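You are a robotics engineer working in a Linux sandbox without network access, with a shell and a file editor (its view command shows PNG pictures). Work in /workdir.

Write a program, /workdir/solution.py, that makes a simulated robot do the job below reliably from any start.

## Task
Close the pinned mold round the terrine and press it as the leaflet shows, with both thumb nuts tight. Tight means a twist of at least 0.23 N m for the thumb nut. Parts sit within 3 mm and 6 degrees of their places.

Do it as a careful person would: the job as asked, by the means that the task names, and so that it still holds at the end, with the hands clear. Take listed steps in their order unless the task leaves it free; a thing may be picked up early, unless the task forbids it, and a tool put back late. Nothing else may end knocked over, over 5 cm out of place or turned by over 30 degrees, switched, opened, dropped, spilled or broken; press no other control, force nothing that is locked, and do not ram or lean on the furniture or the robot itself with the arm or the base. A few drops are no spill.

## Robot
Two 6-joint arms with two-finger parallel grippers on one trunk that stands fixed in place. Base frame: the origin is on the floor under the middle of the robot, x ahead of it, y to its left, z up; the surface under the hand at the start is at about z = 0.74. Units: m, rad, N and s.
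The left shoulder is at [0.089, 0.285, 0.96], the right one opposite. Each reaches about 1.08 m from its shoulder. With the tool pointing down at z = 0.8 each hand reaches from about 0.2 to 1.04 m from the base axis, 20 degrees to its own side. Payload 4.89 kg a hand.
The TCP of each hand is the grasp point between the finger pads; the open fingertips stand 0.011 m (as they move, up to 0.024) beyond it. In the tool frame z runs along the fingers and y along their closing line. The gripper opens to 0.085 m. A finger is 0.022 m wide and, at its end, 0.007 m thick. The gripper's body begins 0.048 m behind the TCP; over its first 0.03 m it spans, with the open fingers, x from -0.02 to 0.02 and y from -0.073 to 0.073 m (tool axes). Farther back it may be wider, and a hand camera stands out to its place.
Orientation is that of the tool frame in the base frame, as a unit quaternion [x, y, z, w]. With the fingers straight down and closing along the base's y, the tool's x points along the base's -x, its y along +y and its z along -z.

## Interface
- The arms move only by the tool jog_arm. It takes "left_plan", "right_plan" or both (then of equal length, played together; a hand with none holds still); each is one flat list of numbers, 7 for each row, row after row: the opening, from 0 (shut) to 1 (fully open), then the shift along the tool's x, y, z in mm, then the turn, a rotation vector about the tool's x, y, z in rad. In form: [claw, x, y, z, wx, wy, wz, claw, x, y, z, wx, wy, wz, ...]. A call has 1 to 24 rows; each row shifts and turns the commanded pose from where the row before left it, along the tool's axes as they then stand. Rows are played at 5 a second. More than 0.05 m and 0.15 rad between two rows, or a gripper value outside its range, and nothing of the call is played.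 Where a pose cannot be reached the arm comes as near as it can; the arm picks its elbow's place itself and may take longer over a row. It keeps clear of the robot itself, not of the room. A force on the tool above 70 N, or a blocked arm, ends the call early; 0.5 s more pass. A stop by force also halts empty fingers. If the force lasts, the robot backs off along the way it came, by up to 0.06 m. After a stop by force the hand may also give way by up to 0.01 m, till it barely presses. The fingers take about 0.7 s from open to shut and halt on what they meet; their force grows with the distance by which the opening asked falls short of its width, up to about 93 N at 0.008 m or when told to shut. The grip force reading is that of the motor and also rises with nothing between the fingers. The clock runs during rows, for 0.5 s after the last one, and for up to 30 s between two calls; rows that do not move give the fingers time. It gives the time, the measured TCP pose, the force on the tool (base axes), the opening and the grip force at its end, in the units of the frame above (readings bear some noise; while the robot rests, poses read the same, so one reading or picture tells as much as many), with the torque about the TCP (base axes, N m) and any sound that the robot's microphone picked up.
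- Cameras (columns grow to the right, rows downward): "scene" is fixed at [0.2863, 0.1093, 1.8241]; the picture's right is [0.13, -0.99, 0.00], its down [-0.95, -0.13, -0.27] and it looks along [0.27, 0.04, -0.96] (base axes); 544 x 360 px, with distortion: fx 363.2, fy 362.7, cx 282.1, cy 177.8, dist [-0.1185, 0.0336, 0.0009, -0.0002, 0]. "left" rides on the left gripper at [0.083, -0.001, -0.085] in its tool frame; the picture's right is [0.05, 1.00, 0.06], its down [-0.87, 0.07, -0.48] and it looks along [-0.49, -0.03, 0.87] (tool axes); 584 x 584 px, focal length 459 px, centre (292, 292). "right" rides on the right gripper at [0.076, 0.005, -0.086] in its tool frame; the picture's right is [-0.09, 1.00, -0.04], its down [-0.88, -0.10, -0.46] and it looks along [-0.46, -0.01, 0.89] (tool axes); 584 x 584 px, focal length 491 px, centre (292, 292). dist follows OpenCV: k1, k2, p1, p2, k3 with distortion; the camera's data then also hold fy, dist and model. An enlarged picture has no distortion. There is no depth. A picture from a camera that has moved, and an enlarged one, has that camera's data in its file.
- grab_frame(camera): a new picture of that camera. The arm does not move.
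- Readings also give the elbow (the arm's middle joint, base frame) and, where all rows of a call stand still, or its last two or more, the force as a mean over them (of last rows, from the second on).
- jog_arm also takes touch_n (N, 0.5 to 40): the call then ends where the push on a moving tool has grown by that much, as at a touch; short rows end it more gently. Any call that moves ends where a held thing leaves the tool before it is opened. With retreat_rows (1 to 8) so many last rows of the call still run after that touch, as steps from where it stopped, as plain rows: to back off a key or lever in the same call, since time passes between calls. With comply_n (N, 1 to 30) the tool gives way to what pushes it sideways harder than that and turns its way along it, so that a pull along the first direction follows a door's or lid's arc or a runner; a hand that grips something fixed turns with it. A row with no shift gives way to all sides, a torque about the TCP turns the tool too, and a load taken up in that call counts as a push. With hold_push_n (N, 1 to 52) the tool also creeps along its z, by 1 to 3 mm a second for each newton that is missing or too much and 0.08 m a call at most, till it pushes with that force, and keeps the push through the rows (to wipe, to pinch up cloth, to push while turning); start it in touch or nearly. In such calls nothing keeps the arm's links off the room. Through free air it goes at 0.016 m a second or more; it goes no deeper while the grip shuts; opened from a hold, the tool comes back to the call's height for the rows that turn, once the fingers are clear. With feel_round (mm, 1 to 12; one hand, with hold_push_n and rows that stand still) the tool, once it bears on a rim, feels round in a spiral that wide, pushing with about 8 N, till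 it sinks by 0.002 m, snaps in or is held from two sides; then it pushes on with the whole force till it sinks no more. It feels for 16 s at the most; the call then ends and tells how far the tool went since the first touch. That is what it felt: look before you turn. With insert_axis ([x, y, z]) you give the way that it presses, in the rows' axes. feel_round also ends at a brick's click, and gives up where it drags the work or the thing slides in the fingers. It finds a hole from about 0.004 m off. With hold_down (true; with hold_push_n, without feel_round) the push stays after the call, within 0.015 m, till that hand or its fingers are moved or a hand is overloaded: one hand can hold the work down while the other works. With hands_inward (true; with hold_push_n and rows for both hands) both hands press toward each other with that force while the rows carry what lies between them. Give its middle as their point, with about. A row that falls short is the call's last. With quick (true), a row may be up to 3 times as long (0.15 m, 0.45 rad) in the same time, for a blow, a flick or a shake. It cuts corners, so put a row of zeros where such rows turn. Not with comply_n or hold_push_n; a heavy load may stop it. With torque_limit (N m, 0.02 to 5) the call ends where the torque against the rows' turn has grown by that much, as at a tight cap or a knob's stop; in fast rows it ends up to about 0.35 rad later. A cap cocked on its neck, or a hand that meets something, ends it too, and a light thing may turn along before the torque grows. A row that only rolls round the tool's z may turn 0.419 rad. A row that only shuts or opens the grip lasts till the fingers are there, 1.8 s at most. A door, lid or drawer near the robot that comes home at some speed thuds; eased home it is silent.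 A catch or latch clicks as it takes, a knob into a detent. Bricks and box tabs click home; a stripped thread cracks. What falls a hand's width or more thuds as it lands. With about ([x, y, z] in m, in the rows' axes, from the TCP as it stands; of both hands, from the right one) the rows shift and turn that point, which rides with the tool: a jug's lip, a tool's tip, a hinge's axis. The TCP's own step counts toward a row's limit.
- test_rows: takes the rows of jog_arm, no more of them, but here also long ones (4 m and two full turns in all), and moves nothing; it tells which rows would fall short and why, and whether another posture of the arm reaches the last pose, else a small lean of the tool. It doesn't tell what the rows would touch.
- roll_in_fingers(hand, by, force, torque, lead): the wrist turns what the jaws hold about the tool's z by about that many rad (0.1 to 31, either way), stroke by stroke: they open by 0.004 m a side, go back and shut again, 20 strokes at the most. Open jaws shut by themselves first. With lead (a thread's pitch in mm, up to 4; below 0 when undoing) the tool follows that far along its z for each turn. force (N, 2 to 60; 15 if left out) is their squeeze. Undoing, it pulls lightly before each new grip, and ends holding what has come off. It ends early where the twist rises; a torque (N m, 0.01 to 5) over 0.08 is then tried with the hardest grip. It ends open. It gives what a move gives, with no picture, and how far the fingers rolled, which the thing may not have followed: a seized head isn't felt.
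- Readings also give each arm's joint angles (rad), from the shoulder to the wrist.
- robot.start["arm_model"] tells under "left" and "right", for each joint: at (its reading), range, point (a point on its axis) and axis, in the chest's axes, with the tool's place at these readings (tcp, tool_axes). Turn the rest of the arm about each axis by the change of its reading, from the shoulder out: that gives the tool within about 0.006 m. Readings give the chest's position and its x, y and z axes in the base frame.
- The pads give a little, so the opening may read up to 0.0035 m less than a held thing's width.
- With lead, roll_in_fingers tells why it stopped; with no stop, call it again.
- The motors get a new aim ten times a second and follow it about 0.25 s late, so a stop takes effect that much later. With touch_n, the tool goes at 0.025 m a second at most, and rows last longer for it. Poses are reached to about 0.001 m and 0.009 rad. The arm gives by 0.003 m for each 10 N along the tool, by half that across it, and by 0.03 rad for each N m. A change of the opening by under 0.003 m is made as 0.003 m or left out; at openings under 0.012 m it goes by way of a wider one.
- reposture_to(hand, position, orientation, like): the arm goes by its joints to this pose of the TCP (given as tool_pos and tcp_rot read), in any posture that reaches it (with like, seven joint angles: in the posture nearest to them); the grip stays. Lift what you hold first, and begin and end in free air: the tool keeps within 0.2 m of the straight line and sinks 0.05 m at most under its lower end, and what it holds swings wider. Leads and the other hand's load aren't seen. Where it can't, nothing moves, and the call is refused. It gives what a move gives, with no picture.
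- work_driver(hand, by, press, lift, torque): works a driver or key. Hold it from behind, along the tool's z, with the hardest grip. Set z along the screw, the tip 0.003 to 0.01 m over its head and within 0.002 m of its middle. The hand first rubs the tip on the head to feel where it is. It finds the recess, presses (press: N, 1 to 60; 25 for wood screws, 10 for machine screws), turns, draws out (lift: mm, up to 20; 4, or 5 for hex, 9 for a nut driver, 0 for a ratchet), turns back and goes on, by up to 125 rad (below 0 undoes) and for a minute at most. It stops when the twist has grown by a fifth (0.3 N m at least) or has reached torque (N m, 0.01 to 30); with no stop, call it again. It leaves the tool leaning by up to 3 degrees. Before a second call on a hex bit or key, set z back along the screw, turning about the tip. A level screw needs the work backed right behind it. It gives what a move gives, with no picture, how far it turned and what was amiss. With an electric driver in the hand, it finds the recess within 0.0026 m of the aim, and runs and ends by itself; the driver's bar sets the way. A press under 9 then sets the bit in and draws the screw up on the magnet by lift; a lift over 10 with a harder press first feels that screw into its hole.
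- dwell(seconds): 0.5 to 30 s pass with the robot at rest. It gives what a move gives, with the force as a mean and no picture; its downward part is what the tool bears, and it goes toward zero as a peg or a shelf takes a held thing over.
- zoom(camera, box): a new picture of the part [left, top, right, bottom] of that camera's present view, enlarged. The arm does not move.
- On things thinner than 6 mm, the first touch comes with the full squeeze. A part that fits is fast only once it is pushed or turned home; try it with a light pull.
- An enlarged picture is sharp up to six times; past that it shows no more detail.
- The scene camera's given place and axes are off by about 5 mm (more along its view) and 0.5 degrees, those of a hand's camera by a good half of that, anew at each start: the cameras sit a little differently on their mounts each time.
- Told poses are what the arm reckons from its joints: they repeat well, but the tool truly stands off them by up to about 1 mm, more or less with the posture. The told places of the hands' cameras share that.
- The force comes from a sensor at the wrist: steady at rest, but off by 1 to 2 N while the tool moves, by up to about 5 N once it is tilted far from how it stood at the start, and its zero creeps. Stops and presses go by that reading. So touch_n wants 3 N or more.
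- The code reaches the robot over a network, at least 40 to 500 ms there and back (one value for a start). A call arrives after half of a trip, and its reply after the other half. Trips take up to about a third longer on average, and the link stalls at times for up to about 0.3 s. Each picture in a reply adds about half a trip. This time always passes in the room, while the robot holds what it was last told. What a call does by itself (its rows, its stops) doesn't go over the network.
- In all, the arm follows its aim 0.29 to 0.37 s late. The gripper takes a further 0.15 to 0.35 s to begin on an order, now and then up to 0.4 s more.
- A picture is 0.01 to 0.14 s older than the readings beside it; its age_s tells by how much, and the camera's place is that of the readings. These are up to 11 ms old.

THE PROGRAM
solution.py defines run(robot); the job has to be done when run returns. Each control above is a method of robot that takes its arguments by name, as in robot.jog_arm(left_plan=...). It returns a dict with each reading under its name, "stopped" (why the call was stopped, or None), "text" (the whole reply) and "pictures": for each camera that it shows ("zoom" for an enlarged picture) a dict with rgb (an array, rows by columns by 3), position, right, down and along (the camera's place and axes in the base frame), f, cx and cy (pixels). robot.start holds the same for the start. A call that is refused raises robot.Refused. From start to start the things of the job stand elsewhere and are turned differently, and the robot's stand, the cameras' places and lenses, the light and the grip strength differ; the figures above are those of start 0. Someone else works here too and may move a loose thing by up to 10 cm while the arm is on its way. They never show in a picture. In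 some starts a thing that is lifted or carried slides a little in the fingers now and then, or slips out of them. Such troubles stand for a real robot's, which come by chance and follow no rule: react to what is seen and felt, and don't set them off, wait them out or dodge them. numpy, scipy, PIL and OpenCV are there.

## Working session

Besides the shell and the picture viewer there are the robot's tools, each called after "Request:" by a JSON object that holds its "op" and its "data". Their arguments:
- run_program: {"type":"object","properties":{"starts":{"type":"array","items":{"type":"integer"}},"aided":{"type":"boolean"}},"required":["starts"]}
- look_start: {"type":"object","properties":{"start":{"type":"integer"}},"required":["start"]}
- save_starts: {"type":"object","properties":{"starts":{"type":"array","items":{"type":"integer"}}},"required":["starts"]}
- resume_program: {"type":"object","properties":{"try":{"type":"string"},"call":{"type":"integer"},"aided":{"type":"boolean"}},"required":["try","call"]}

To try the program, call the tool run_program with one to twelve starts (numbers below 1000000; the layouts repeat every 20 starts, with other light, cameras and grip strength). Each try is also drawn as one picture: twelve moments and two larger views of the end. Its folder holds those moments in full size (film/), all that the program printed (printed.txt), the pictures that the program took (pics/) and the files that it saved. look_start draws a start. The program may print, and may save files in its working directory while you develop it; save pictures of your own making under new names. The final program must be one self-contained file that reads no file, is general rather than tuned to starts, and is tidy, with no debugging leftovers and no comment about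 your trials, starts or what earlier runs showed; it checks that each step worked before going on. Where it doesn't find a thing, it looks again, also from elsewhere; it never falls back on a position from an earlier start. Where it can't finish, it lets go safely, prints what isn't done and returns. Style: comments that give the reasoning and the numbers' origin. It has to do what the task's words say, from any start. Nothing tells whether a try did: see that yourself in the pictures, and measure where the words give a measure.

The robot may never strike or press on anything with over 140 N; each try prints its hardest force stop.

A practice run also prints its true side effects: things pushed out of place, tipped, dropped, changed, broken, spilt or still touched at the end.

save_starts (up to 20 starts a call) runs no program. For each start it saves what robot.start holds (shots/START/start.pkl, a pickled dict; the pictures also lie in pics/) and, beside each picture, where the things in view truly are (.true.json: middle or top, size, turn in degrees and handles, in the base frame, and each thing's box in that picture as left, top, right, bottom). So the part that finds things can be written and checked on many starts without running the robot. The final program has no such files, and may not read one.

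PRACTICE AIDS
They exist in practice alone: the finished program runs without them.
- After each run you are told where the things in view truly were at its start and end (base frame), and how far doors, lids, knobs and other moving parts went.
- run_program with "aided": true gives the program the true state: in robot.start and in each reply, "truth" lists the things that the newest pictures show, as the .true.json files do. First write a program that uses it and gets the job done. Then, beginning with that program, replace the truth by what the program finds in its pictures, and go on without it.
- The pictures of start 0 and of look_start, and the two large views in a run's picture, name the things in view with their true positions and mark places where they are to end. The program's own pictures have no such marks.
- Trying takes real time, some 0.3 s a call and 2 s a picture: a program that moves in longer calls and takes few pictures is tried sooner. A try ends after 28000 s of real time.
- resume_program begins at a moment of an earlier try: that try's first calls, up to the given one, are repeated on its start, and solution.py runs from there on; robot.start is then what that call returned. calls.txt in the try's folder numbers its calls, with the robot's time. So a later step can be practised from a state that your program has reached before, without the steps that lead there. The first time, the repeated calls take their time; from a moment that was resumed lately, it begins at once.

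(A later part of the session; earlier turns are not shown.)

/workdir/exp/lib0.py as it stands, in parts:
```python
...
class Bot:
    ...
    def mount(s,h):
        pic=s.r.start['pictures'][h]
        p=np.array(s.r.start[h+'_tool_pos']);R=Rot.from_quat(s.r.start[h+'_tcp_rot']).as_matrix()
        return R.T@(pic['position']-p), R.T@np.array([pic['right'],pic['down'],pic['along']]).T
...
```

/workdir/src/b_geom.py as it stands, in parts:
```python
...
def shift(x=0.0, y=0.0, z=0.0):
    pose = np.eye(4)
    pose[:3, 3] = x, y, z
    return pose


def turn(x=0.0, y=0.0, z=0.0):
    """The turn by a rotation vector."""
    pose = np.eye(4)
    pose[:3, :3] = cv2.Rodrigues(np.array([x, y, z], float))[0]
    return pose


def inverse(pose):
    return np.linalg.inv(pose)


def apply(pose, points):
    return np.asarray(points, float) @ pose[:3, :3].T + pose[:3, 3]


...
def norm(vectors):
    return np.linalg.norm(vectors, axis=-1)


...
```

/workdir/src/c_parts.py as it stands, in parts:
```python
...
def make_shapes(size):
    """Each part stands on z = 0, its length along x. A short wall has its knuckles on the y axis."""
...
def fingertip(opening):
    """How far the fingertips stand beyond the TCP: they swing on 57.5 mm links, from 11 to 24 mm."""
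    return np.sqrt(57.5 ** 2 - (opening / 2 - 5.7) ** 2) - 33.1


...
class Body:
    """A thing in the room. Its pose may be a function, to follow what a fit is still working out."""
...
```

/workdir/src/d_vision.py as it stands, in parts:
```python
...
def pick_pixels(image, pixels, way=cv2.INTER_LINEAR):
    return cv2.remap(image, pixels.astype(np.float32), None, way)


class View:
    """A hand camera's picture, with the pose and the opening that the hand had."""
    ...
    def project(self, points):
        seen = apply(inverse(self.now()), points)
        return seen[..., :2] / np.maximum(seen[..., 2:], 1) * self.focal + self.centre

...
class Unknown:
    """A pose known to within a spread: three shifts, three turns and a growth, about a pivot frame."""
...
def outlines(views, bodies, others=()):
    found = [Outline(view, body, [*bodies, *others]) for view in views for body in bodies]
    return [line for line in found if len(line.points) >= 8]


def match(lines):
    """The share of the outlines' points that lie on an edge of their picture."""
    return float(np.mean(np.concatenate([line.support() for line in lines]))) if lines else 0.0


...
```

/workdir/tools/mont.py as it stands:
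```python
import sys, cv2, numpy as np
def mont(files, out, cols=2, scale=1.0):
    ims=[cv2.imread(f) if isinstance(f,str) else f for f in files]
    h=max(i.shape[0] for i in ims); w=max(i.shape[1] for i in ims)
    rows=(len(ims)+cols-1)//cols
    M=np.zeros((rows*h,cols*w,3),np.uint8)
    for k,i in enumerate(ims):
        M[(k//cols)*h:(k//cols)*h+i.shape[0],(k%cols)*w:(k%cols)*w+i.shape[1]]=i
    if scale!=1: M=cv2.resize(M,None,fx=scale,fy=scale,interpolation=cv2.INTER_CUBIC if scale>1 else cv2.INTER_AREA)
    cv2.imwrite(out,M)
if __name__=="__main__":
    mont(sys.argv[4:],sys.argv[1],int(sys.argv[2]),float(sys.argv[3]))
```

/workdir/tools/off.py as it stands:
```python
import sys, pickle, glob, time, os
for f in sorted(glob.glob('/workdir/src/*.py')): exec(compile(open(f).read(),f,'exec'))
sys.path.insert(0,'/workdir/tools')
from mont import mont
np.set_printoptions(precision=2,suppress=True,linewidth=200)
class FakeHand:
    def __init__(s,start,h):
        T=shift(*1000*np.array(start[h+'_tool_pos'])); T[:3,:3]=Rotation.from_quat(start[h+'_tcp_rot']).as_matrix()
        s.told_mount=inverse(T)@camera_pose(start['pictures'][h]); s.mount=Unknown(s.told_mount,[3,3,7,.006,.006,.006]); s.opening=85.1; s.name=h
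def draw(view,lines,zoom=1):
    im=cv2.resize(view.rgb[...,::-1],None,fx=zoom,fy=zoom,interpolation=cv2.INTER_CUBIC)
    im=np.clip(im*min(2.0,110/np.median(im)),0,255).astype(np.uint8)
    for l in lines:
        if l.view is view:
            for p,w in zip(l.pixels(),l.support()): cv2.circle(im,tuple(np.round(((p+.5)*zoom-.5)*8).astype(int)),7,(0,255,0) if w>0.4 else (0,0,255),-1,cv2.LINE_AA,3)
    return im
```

```bash
cd /workdir/tools && cat > cal2.py <<'EOF'
from off import *
ims=[]
for st in map(int,sys.argv[1:]):
    log=pickle.load(open(f'/workdir/data/{st}.pkl','rb'))
    t=[t for t in log['start']['truth'] if 'base' in t['name']][0]
    s=t['size'][0]/.29
    U=Unknown(shift(t['centre'][0]*1000,t['centre'][1]*1000,t['foot_top_z'][0]*1000)@turn(z=np.radians(t['yaw'])),[10,10,10,.001,.001,.1,.03])
    B=Body('base',make_shapes(s)['base'],U)
    Hs={h:FakeHand(log['start'],h) for h in ('left','right')}
    views=[View(c['pic'],Hs[c['h']]) for c in log['cal']]
    for v in views: v.error=Unknown(np.eye(4),[.3,.3,.3,.0006,.0006,.0006])
    for rs in ((8,8,6,6,4,4),(3,2,1.5,1,1,.8)):
        L=outlines(views,[B]); fit(L,[U]+[H.mount for H in Hs.values()]+[v.error for v in views],rs)
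    print(st,'base',U.offset[:3],round(s,4),round(s*(1+U.offset[6]),4),'match',round(match(L),2),[c['opening'] for c in log['cal']][::4])
    for h,H in Hs.items():
        print('   ',h,H.mount.offset[:3],H.mount.offset[3:6]*1000, H.mount()[:3,3])
        v=[v for v in views if v.hand is H][0]
        # rectify the inner face of each pad
        for side in SIDES:
            X,Z=np.meshgrid(np.arange(-20,20,.2),np.arange(-35,25,.2))
            P=np.stack([X,0*X+side*42.55,Z],-1)
            im=pick_pixels(v.rgb[...,::-1].copy(),v.project(apply(v.tool,P)),cv2.INTER_CUBIC)
            im=np.clip((im/255.)**.6*255*1.2,0,255).astype(np.uint8)
            cv2.rectangle(im,(45,int((fingertip(85.1)-37.5+35)*5)),(155,int((fingertip(85.1)+35)*5)),(0,255,0),1)
            ims.append(im)
mont(ims[:24],'/workdir/v/a.png',8,1)
EOF
python3 cal2.py 20 21 22 23 24 25
```

```text
20 base [-1.2  -0.59 -1.63] 1.0483 1.0521 match 0.75 [0.0852, 0.0852]
    left [ 0.86 -0.98 -2.08] [-2.23  0.06 -4.32] [ 74.69   6.4  -83.68]
    right [-0.88  0.5  -3.51] [2.03 2.28 0.83] [ 80.64  -3.19 -85.79]
21 base [-1.43 -0.61 -1.33] 1.069 1.0672 match 0.79 [0.0853, 0.0853]
    left [-0.59  0.01  5.49] [ 0.27 -3.75 -3.  ] [ 71.9    2.87 -81.17]
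    right [ 1.77  1.19 -3.55] [-2.23 -1.25 -4.2 ] [ 82.73  -0.45 -87.38]
22 base [ 0.03  0.13 -0.73] 0.9586 0.9618 match 0.77 [0.0852, 0.0852]
    left [-0.56 -3.51 -0.86] [-1.47  0.38 -4.19] [ 87.04  -6.3  -82.38]
    right [-0.52  4.04 -4.7 ] [-3.73  0.58 -5.64] [ 82.08  -5.59 -90.45]
23 base [ 0.97 -0.02 -0.14] 0.9966 1.0007 match 0.76 [0.0851, 0.0851]
    left [-1.84 -4.07 -2.67] [-0.21 -4.62 -2.03] [ 86.95   1.87 -81.68]
    right [ 5.4  -0.27  2.67] [-0.01  1.28  0.87] [ 82.31   8.53 -84.25]
24 base [ 0.38  0.36 -0.7 ] 0.9483 0.9503 match 0.76 [0.0851, 0.0851]
    left [ 2.06 -1.94  4.51] [-0.93 -1.79 -0.34] [ 79.47  -0.31 -76.23]
    right [ 0.31  1.13 -3.87] [ 0.32 -1.17 -2.02] [ 84.43   3.83 -88.18]
25 base [-0.09 -0.31 -0.4 ] 0.9586 0.9632 match 0.76 [0.0851, 0.0851]
    left [-2.36  1.63 -1.53] [ 3.2  -1.3  -1.58] [ 74.06   1.69 -86.88]
    right [1.94 3.04 0.17] [ 5.89 -0.85 -1.47] [ 82.54   4.67 -88.61]
```

View /workdir/v/a.png

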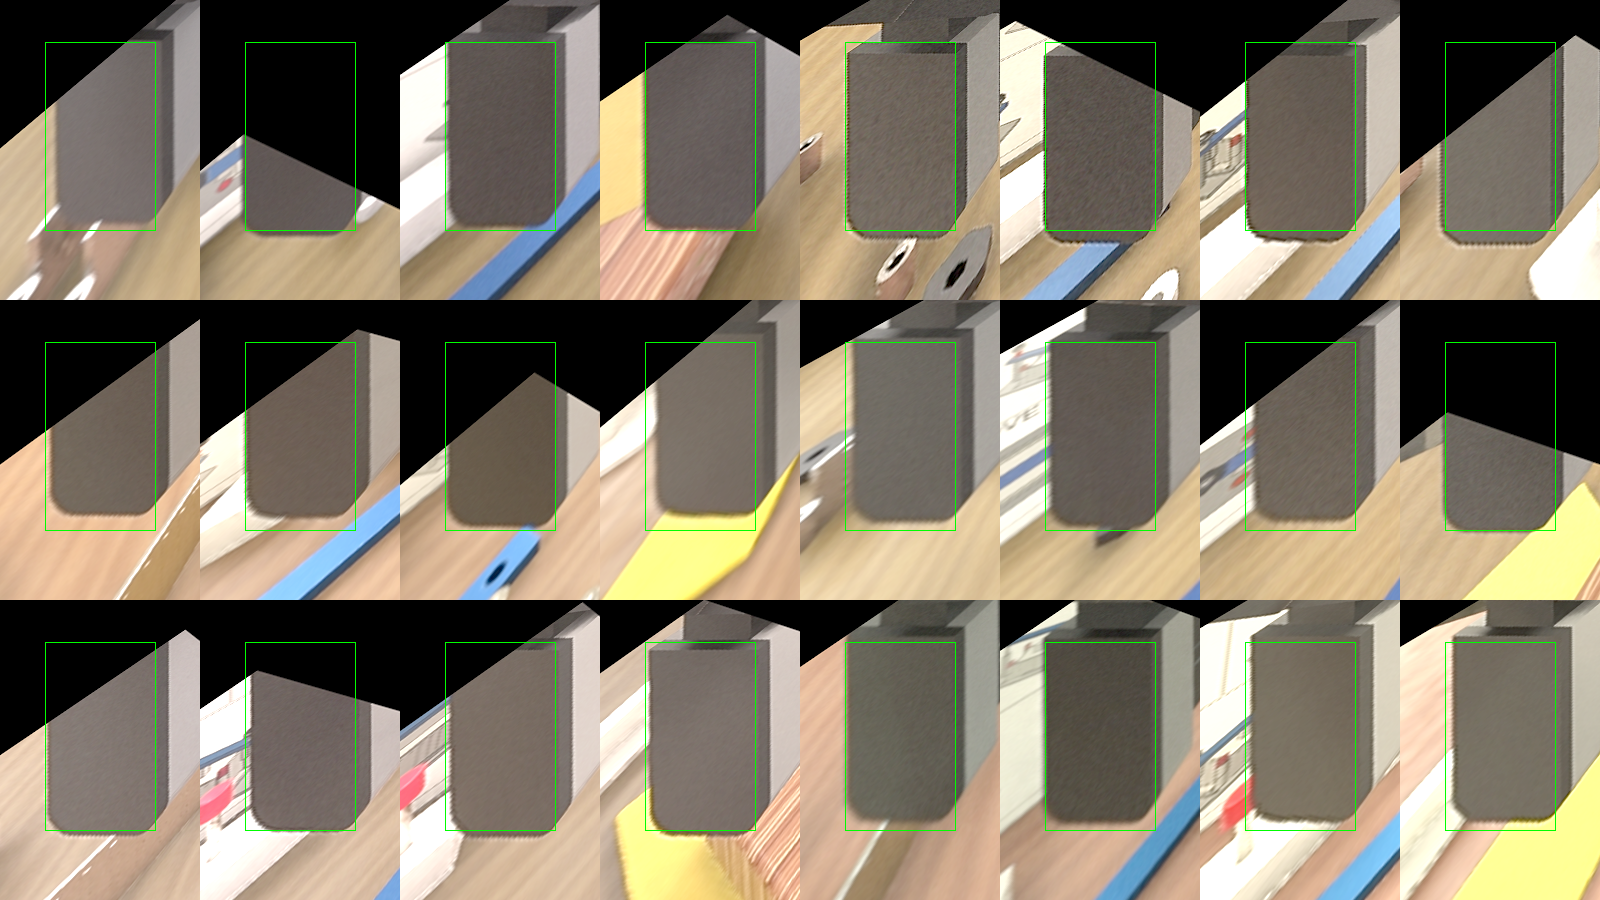

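```bash
cd /workdir/tools && cat > cal3.py <<'EOF'
from off import *
def project(self, points):
    seen = apply(inverse(self.now()), points)
    n=seen[..., :2] / np.maximum(seen[..., 2:], 1); o=self.hand.lens.offset
    r2=np.minimum(np.sum(n*n,-1,keepdims=True),2)
    return (n*(1+o[2]+o[3]*r2)+o[:2]) * self.focal + self.centre
View.project=project
ims=[]
mode=sys.argv[1]
for st in map(int,sys.argv[2:]):
    log=pickle.load(open(f'/workdir/data/{st}.pkl','rb'))
    t=[t for t in log['start']['truth'] if 'base' in t['name']][0]
    s=t['size'][0]/.29
    U=Unknown(shift(t['centre'][0]*1000,t['centre'][1]*1000,t['foot_top_z'][0]*1000)@turn(z=np.radians(t['yaw'])),[10,10,10,.001,.001,.1,.03])
    B=Body('base',make_shapes(s)['base'],U)
    Hs={h:FakeHand(log['start'],h) for h in ('left','right')}
    for H in Hs.values(): H.lens=Unknown(np.eye(4),{'f':[0,0,.01],'fc':[.01,.01,.01],'fck':[.01,.01,.01,.03]}[mode])
    views=[View(c['pic'],Hs[c['h']]) for c in log['cal']]
    for v in views: v.error=Unknown(np.eye(4),[.3,.3,.3,.0006,.0006,.0006])
    for rs in ((8,8,6,6,4,4),(3,2,1.5,1,1,.8)):
        L=outlines(views,[B]); fit(L,[U]+[H.mount for H in Hs.values()]+[H.lens for H in Hs.values()]+[v.error for v in views],rs)
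    print(st,'base',U.offset[:3],round(s,4),round(s*(1+U.offset[6]),4),'match',round(match(L),3),'verr',np.std([v.error.offset[:3] for v in views]).round(2),np.std([v.error.offset[3:6]*1000 for v in views]).round(2))
    for h,H in Hs.items():
        print('   ',h,H.mount.offset[:3],H.mount.offset[3:6]*1000, 'lens',H.lens.offset[:4]*100)
        v=[v for v in views if v.hand is H][0]
        for side in SIDES:
            X,Z=np.meshgrid(np.arange(-20,20,.2),np.arange(-35,25,.2))
            P=np.stack([X,0*X+side*42.55,Z],-1)
            im=pick_pixels(v.rgb[...,::-1].copy(),v.project(apply(v.tool,P)),cv2.INTER_CUBIC)
            im=np.clip((im/255.)**.6*255*1.2,0,255).astype(np.uint8)
            cv2.rectangle(im,(45,int((fingertip(85.1)-37.5+35)*5)),(155,int((fingertip(85.1)+35)*5)),(0,255,0),1)
            ims.append(im[150:280])
mont(ims[:24],'/workdir/v/a.png',8,.7)
EOF
python3 cal3.py f 20 21 22 23 24 25; python3 cal3.py fck 20 21 22 23 24 25
```

```text
20 base [-1.2  -0.58 -1.64] 1.0483 1.052 match 0.751 verr 0.13 0.21
    left [ 0.9  -0.86 -2.92] [-1.96 -0.04 -4.31] lens [0.   0.   0.22 0.  ]
    right [-0.96  0.34 -2.49] [1.73 2.43 0.86] lens [ 0.    0.   -0.25  0.  ]
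21 base [-1.42 -0.61 -1.29] 1.069 1.0661 match 0.792 verr 0.08 0.18
    left [-0.62  0.07  5.48] [ 0.52 -3.68 -3.  ] lens [0.   0.   0.11 0.  ]
    right [ 1.82  1.23 -3.53] [-2.01 -1.33 -4.23] lens [0.  0.  0.1 0. ]
22 base [ 0.03  0.14 -0.71] 0.9586 0.9594 match 0.767 verr 0.17 0.29
    left [-0.52 -3.39 -1.22] [-0.85  0.29 -4.24] lens [0.   0.   0.37 0.  ]
    right [-0.48  4.03 -4.44] [-3.34  0.51 -5.68] lens [0.   0.   0.21 0.  ]
23 base [ 0.98 -0.02  0.03] 0.9966 0.998 match 0.756 verr 0.06 0.13
    left [-1.86 -4.14 -2.13] [-0.16 -4.6  -1.96] lens [0.   0.   0.13 0.  ]
    right [ 5.4  -0.22  2.12] [0.36 1.28 0.92] lens [0.   0.   0.41 0.  ]
24 base [ 0.39  0.37 -0.6 ] 0.9483 0.9484 match 0.763 verr 0.08 0.18
    left [ 2.14 -1.75  3.42] [-0.28 -2.02 -0.21] lens [0.  0.  0.5 0. ]
    right [ 0.34  0.97 -2.95] [ 0.23 -1.27 -1.86] lens [ 0.    0.   -0.02  0.  ]
25 base [-0.08 -0.32 -0.38] 0.9586 0.9608 match 0.758 verr 0.13 0.24
    left [-2.31  1.93 -2.96] [ 4.2  -1.39 -1.64] lens [0.   0.   0.67 0.  ]
    right [1.92 2.86 1.45] [ 5.91 -0.81 -1.54] lens [ 0.    0.   -0.05  0.  ]
20 base [-1.24 -0.63 -1.44] 1.0483 1.0521 match 0.751 verr 0.12 0.21
    left [ 0.85 -0.78 -3.28] [-2.6  -0.16 -5.02] lens [-0.04  0.07  0.24  0.03]
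    right [-1.16  0.49 -1.6 ] [-6.77  1.11  0.15] lens [-0.2   0.87 -0.34 -2.1 ]
21 base [-1.43 -0.6  -1.16] 1.069 1.0677 match 0.794 verr 0.09 0.19
    left [-0.42  0.1   5.68] [-3.19 -1.74 -2.64] lens [ 0.26  0.34 -0.02 -1.07]
    right [ 1.81  1.28 -2.57] [-5.66  0.09 -3.75] lens [ 0.15  0.34 -0.16 -1.57]
22 base [ 0.05  0.14 -0.68] 0.9586 0.9616 match 0.768 verr 0.16 0.29
    left [-0.62 -3.47 -1.07] [-0.27 -0.96 -4.73] lens [-0.16 -0.12  0.21 -0.71]
    right [-0.53  4.13 -3.8 ] [-5.16 -1.15 -6.13] lens [-0.19  0.16 -0.01 -1.75]
23 base [ 0.97 -0.04 -0.04] 0.9966 0.9979 match 0.759 verr 0.06 0.13
    left [-1.86 -3.96 -2.77] [-1.75 -3.08 -1.77] lens [0.16 0.21 0.21 0.41]
    right [ 5.45 -0.21  3.21] [-2.49  2.26  1.19] lens [ 0.12  0.3   0.26 -1.07]
24 base [ 0.38  0.37 -0.65] 0.9483 0.9488 match 0.764 verr 0.08 0.18
    left [ 2.16 -1.71  4.41] [-5.8  -1.7  -0.22] lens [ 0.04  0.57  0.27 -1.28]
    right [ 0.39  1.06 -2.38] [-5.71 -0.28 -1.78] lens [ 0.12  0.62 -0.14 -1.5 ]
25 base [-0.07 -0.32 -0.28] 0.9586 0.9599 match 0.758 verr 0.14 0.23
    left [-2.34  1.92 -1.86] [-0.91 -0.03 -1.5 ] lens [ 0.14  0.53  0.56 -1.45]
    right [1.93 2.86 1.91] [ 3.54 -1.01 -1.53] lens [-0.02  0.25 -0.07 -0.52]
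```

View /workdir/v/a.png

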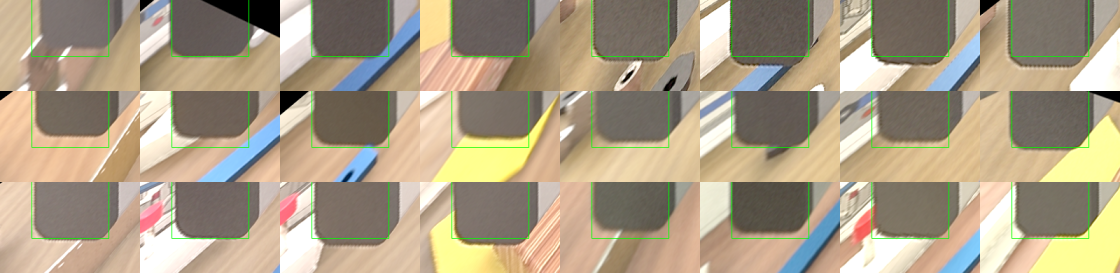

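```bash
cd /workdir/tools && cat > cal4.py <<'EOF'
from off import *
for st in range(20,32):
    log=pickle.load(open(f'/workdir/data/{st}.pkl','rb'))
    S=log['start']; m=S['arm_model']['left']
    if st==20: print(S.keys()); print(m)
    H=FakeHand(S,'left'); c=log['cal'][0]; v=View(c['pic'],H); c3=log['cal'][3]; v3=View(c3['pic'],H)
    j=m['joints'] if 'joints' in m else None
    print(st, np.array(m['tcp'])*1000, np.array(j[-1]['point'])*1000, np.array(S['left_tool_pos'])*1000-np.array(S['chest position'])*1000, v.tool[:3,3]-c['pose'][0]*1000, v3.tool[:3,3]-c3['pose'][0]*1000)
EOF
python3 cal4.py
```

```text
dict_keys(['stopped', 'text', 't', 'left_tool_pos', 'left_tcp_rot', 'left_wrist_force', 'left_moment', 'left_opening', 'left_grip_force', 'left_joint angles', 'left_elbow', 'right_tool_pos', 'right_tcp_rot', 'right_wrist_force', 'right_moment', 'right_opening', 'right_grip_force', 'right_joint angles', 'right_elbow', 'chest position', 'chest axes', 'truth', 'pictures', 'arm_model'])
{'at': [-0.25255, 0.12933, 0.0, 1.77011, 1.89892, 1.57115, -0.25168], 'range': [[-2.96706, 2.96706], [-1.65806, 1.95477], [0.0, 0.0], [0.03491, 2.86234], [-1.15192, 4.76475], [-2.96706, 2.96706], [-3.05433, 3.05433]], 'point': [[0.06, 0.42, 0.0], [0.0945, 0.2864, 0.0], [0.0945, 0.2864, 0.0], [0.1148, 0.4269, 0.4215], [0.4741, 0.5196, 0.295], [0.5058, 0.3966, 0.295], [0.6026, 0.4216, 0.1949]], 'axis': [[0.0, 0.0, -1.0], [-0.2498, 0.9683, 0.0], [0.0, 0.0, 0.0], [-0.2498, 0.9683, 0.0], [0.2498, -0.9683, 0.0], [0.9683, 0.2498, -0.0004], [0.0005, -0.0003, 1.0]], 'slides': [False, False, False, False, False, False, False], 'tcp': [0.6025, 0.4217, 0.0529], 'tool_axes': [[-1.0, -0.0008, 0.0005], [-0.0008, 1.0, 0.0003], [-0.0005, 0.0003, -1.0]]}Traceback (most recent call last):
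  File "/workdir/tools/cal4.py", line 8, in <module>
    print(st, np.array(m['tcp'])*1000, np.array(j[-1]['point'])*1000, np.array(S['left_tool_pos'])*1000-np.array(S['chest position'])*1000, v.tool[:3,3]-c['pose'][0]*1000, v3.tool[:3,3]-c3['pose'][0]*1000)
                                                ~^^^^
TypeError: 'NoneType' object is not subscriptable
```

```bash
cd /workdir/tools && cat > cal4.py <<'EOF'
from off import *
for st in list(range(20,30))+[0]:
    S=pickle.load(open(f'/workdir/data/{st}.pkl','rb'))['start'] if st else pickle.load(open('/workdir/shots/0/start.pkl','rb'))
    print(st, [round(norm(np.array(m['tcp'])-m['point'][-1])*1000,1) for m in (S['arm_model']['left'],S['arm_model']['right'])], S['chest position'], S['arm_model']['left']['point'][0])
print(S['text'])
EOF
python3 cal4.py
```

```text
20 [np.float64(142.0), np.float64(142.1)] [-0.0001, 0.0002, 0.96] [0.06, 0.42, 0.0]
21 [np.float64(142.1), np.float64(142.1)] [-0.0001, -0.0001, 0.96] [0.06, 0.42, 0.0]
22 [np.float64(142.1), np.float64(142.1)] [0.0001, 0.0, 0.9599] [0.06, 0.42, 0.0]
23 [np.float64(142.1), np.float64(142.1)] [-0.0, 0.0001, 0.96] [0.06, 0.42, 0.0]
24 [np.float64(142.1), np.float64(142.1)] [0.0001, -0.0001, 0.96] [0.06, 0.42, 0.0]
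25 [np.float64(142.0), np.float64(142.0)] [-0.0002, -0.0, 0.96] [0.06, 0.42, 0.0]
26 [np.float64(142.0), np.float64(142.0)] [0.0, 0.0001, 0.9599] [0.06, 0.42, 0.0]
27 [np.float64(142.0), np.float64(142.1)] [-0.0001, -0.0, 0.9599] [0.06, 0.42, 0.0]
28 [np.float64(142.0), np.float64(142.0)] [-0.0, -0.0, 0.9599] [0.06, 0.42, 0.0]
29 [np.float64(142.0), np.float64(142.0)] [-0.0002, -0.0001, 0.9598] [0.06, 0.42, 0.0]
0 [np.float64(142.0), np.float64(142.1)] [0.0002, 0.0, 0.96] [0.06, 0.42, 0.0]
t: 0.0
left_tool_pos: [0.6138, 0.4008, 1.079]
left_tcp_rot: [-0.001, 1.0, -0.001, -0.001]
left_wrist_force: [0.0, 0.0, 0.0]
left_moment: [0.0, 0.0, 0.0]
left_opening: 0.0852
left_grip_force: 0.2
left_joint angles: [-0.209, 0.12, 0.0, 1.606, 1.724, 1.569, -0.209]
left_elbow: [0.111, 0.4241, 1.382]
right_tool_pos: [0.5548, -0.0775, 1.0615]
right_tcp_rot: [-0.001, 1.0, 0.0, -0.001]
right_wrist_force: [0.0, 0.0, 0.0]
right_moment: [0.0, 0.0, 0.0]
right_opening: 0.0852
right_grip_force: 0.1
right_joint angles: [0.38, 0.241, 0.0, 1.508, 1.747, 1.571, 0.379]
right_elbow: [0.1508, -0.3758, 1.3731]
chest position: [0.0002, 0.0, 0.96]
chest axes: [[1.0, 0.0, 0.0], [0.0, 1.0, 0.0], [0.0, 0.0, 1.0]]
```

```bash
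cd /workdir/tools && cat > cal5.py <<'EOF'
from off import *
res=[]
for st in range(20,40):
    log=pickle.load(open(f'/workdir/data/{st}.pkl','rb'))
    t=[t for t in log['start']['truth'] if 'base' in t['name']][0]
    s=t['size'][0]/.29
    U=Unknown(shift(t['centre'][0]*1000,t['centre'][1]*1000,t['foot_top_z'][0]*1000)@turn(z=np.radians(t['yaw'])),[10,10,10,.001,.001,.1,.03])
    B=Body('base',make_shapes(s)['base'],U)
    Hs={h:FakeHand(log['start'],h) for h in ('left','right')}
    views=[View(c['pic'],Hs[c['h']]) for c in log['cal']]
    for v in views: v.error=Unknown(np.eye(4),[.3,.3,.3,.0006,.0006,.0006])
    un=[U]+[H.mount for H in Hs.values()]+[v.error for v in views]
    for rs in ((8,8,6,6,4,4),(3,2,1.5,1)):
        L=outlines(views,[B]); fit(L,un,rs)
    tip=fingertip(85.1)
    faces=[Box((-11,sd*42.55,tip-37.5),(11,sd*43.75,tip),creases=False) for sd in SIDES]
    LP=[]
    m0=[H.mount.offset[:3].copy() for H in Hs.values()]
    for v in views:
        LP+=outlines([v],[Body('pads',faces,lambda v=v: v.now()@inverse(v.hand.mount()))])
    fit(L+LP,un,(6,4,3,2,1.5,1,1,.8))
    e=U()[:3,3]-U.before[:3,3]
    r=[*e,(U.offset[6])*100,match(L),match(LP),*np.concatenate([H.mount.offset[:3]-m for H,m in zip(Hs.values(),m0)]), (t['foot_top_z'][1]-t['foot_top_z'][0])*1000/s/(1+U.offset[6])]
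    print(st,np.array(r)); res.append(r)
print(np.median(res,0)); print(np.std(res,0))
EOF
python3 cal5.py
```

```text
20 [  0.52   1.23  -1.35   0.26   0.75   0.77  -0.72   0.41  -0.42   0.27   0.15  -0.18 141.77]
21 [  1.51   0.5   -0.4    0.08   0.79   0.77  -0.39   0.97  -1.79   0.03   0.7   -2.33 142.08]
22 [  0.09  -0.13  -0.98  -0.13   0.77   0.77  -0.67  -0.13   2.5    0.18   0.58   1.39 142.06]
23 [ -0.93   0.06   0.2    0.29   0.76   0.7   -0.37   1.47  -0.07  -0.85   0.38   0.66 142.08]
24 [ -0.1   -0.49   0.27   0.1    0.76   0.78   0.05   1.18  -0.49  -0.     1.49  -0.71 142.23]
25 [  0.37  -0.11   0.14   0.2    0.76   0.71  -0.09  -0.26   1.14  -0.08   1.61   0.18 141.59]
26 [ -0.9    0.     0.     0.09   0.79   0.7    0.17   0.35   1.48  -0.16   1.15   0.42 141.97]
27 [ -0.04  -0.07  -0.22  -0.08   0.77   0.81  -0.24   0.11   0.12   0.01   0.13   0.3  142.27]
28 [  0.44  -1.03  -0.63   0.09   0.79   0.77   0.46   0.93  -1.41   0.71   0.49  -0.52 142.49]
29 [ -0.42  -0.32  -0.69   0.18   0.73   0.78  -0.24   0.3    0.1    0.35   0.79  -0.15 141.75]
30 [  0.4    0.32   0.53   0.09   0.78   0.71  -0.32   0.05   1.32   0.7    0.79  -0.34 142.22]
31 [ -0.08  -0.21  -0.16  -0.15   0.78   0.78   0.95   0.77   0.6    0.35   0.71   1.08 142.04]
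32 [ -0.78   0.56  -0.06  -0.12   0.78   0.77   0.54   0.41   1.9   -0.53  -0.48   1.32 142.32]
33 [ -0.01   1.14  -0.18   0.09   0.76   0.75   0.51   0.07   2.06   0.77   0.25   1.54 141.87]
34 [ -0.26  -0.97  -0.19  -0.02   0.74   0.79   0.39   1.65  -0.33   0.81   1.33   0.34 142.08]
35 [  0.17  -0.52   0.39  -0.02   0.79   0.78   0.22   0.18   0.04   0.36   0.79   0.   142.88]
36 [  0.51   0.23  -1.09  -0.06   0.77   0.74  -0.97   1.19  -1.87  -0.15   1.99  -2.21 141.49]
37 [  0.63   0.1   -0.2   -0.17   0.77   0.78  -0.     1.19  -0.94  -0.25   1.72  -1.84 141.73]
38 [ -0.81   0.67  -0.07  -0.3    0.76   0.77   0.2   -0.15   1.07  -0.81   0.03   0.48 142.66]
39 [ -0.62  -0.34   0.15  -0.2    0.8    0.75   0.52   0.66   1.5    0.16   1.07   1.99 142.02]
[ -0.03  -0.04  -0.17   0.03   0.77   0.77   0.02   0.41   0.11   0.1    0.75   0.24 142.07]
[0.61 0.58 0.49 0.16 0.02 0.03 0.48 0.56 1.25 0.47 0.62 1.16 0.34]
```

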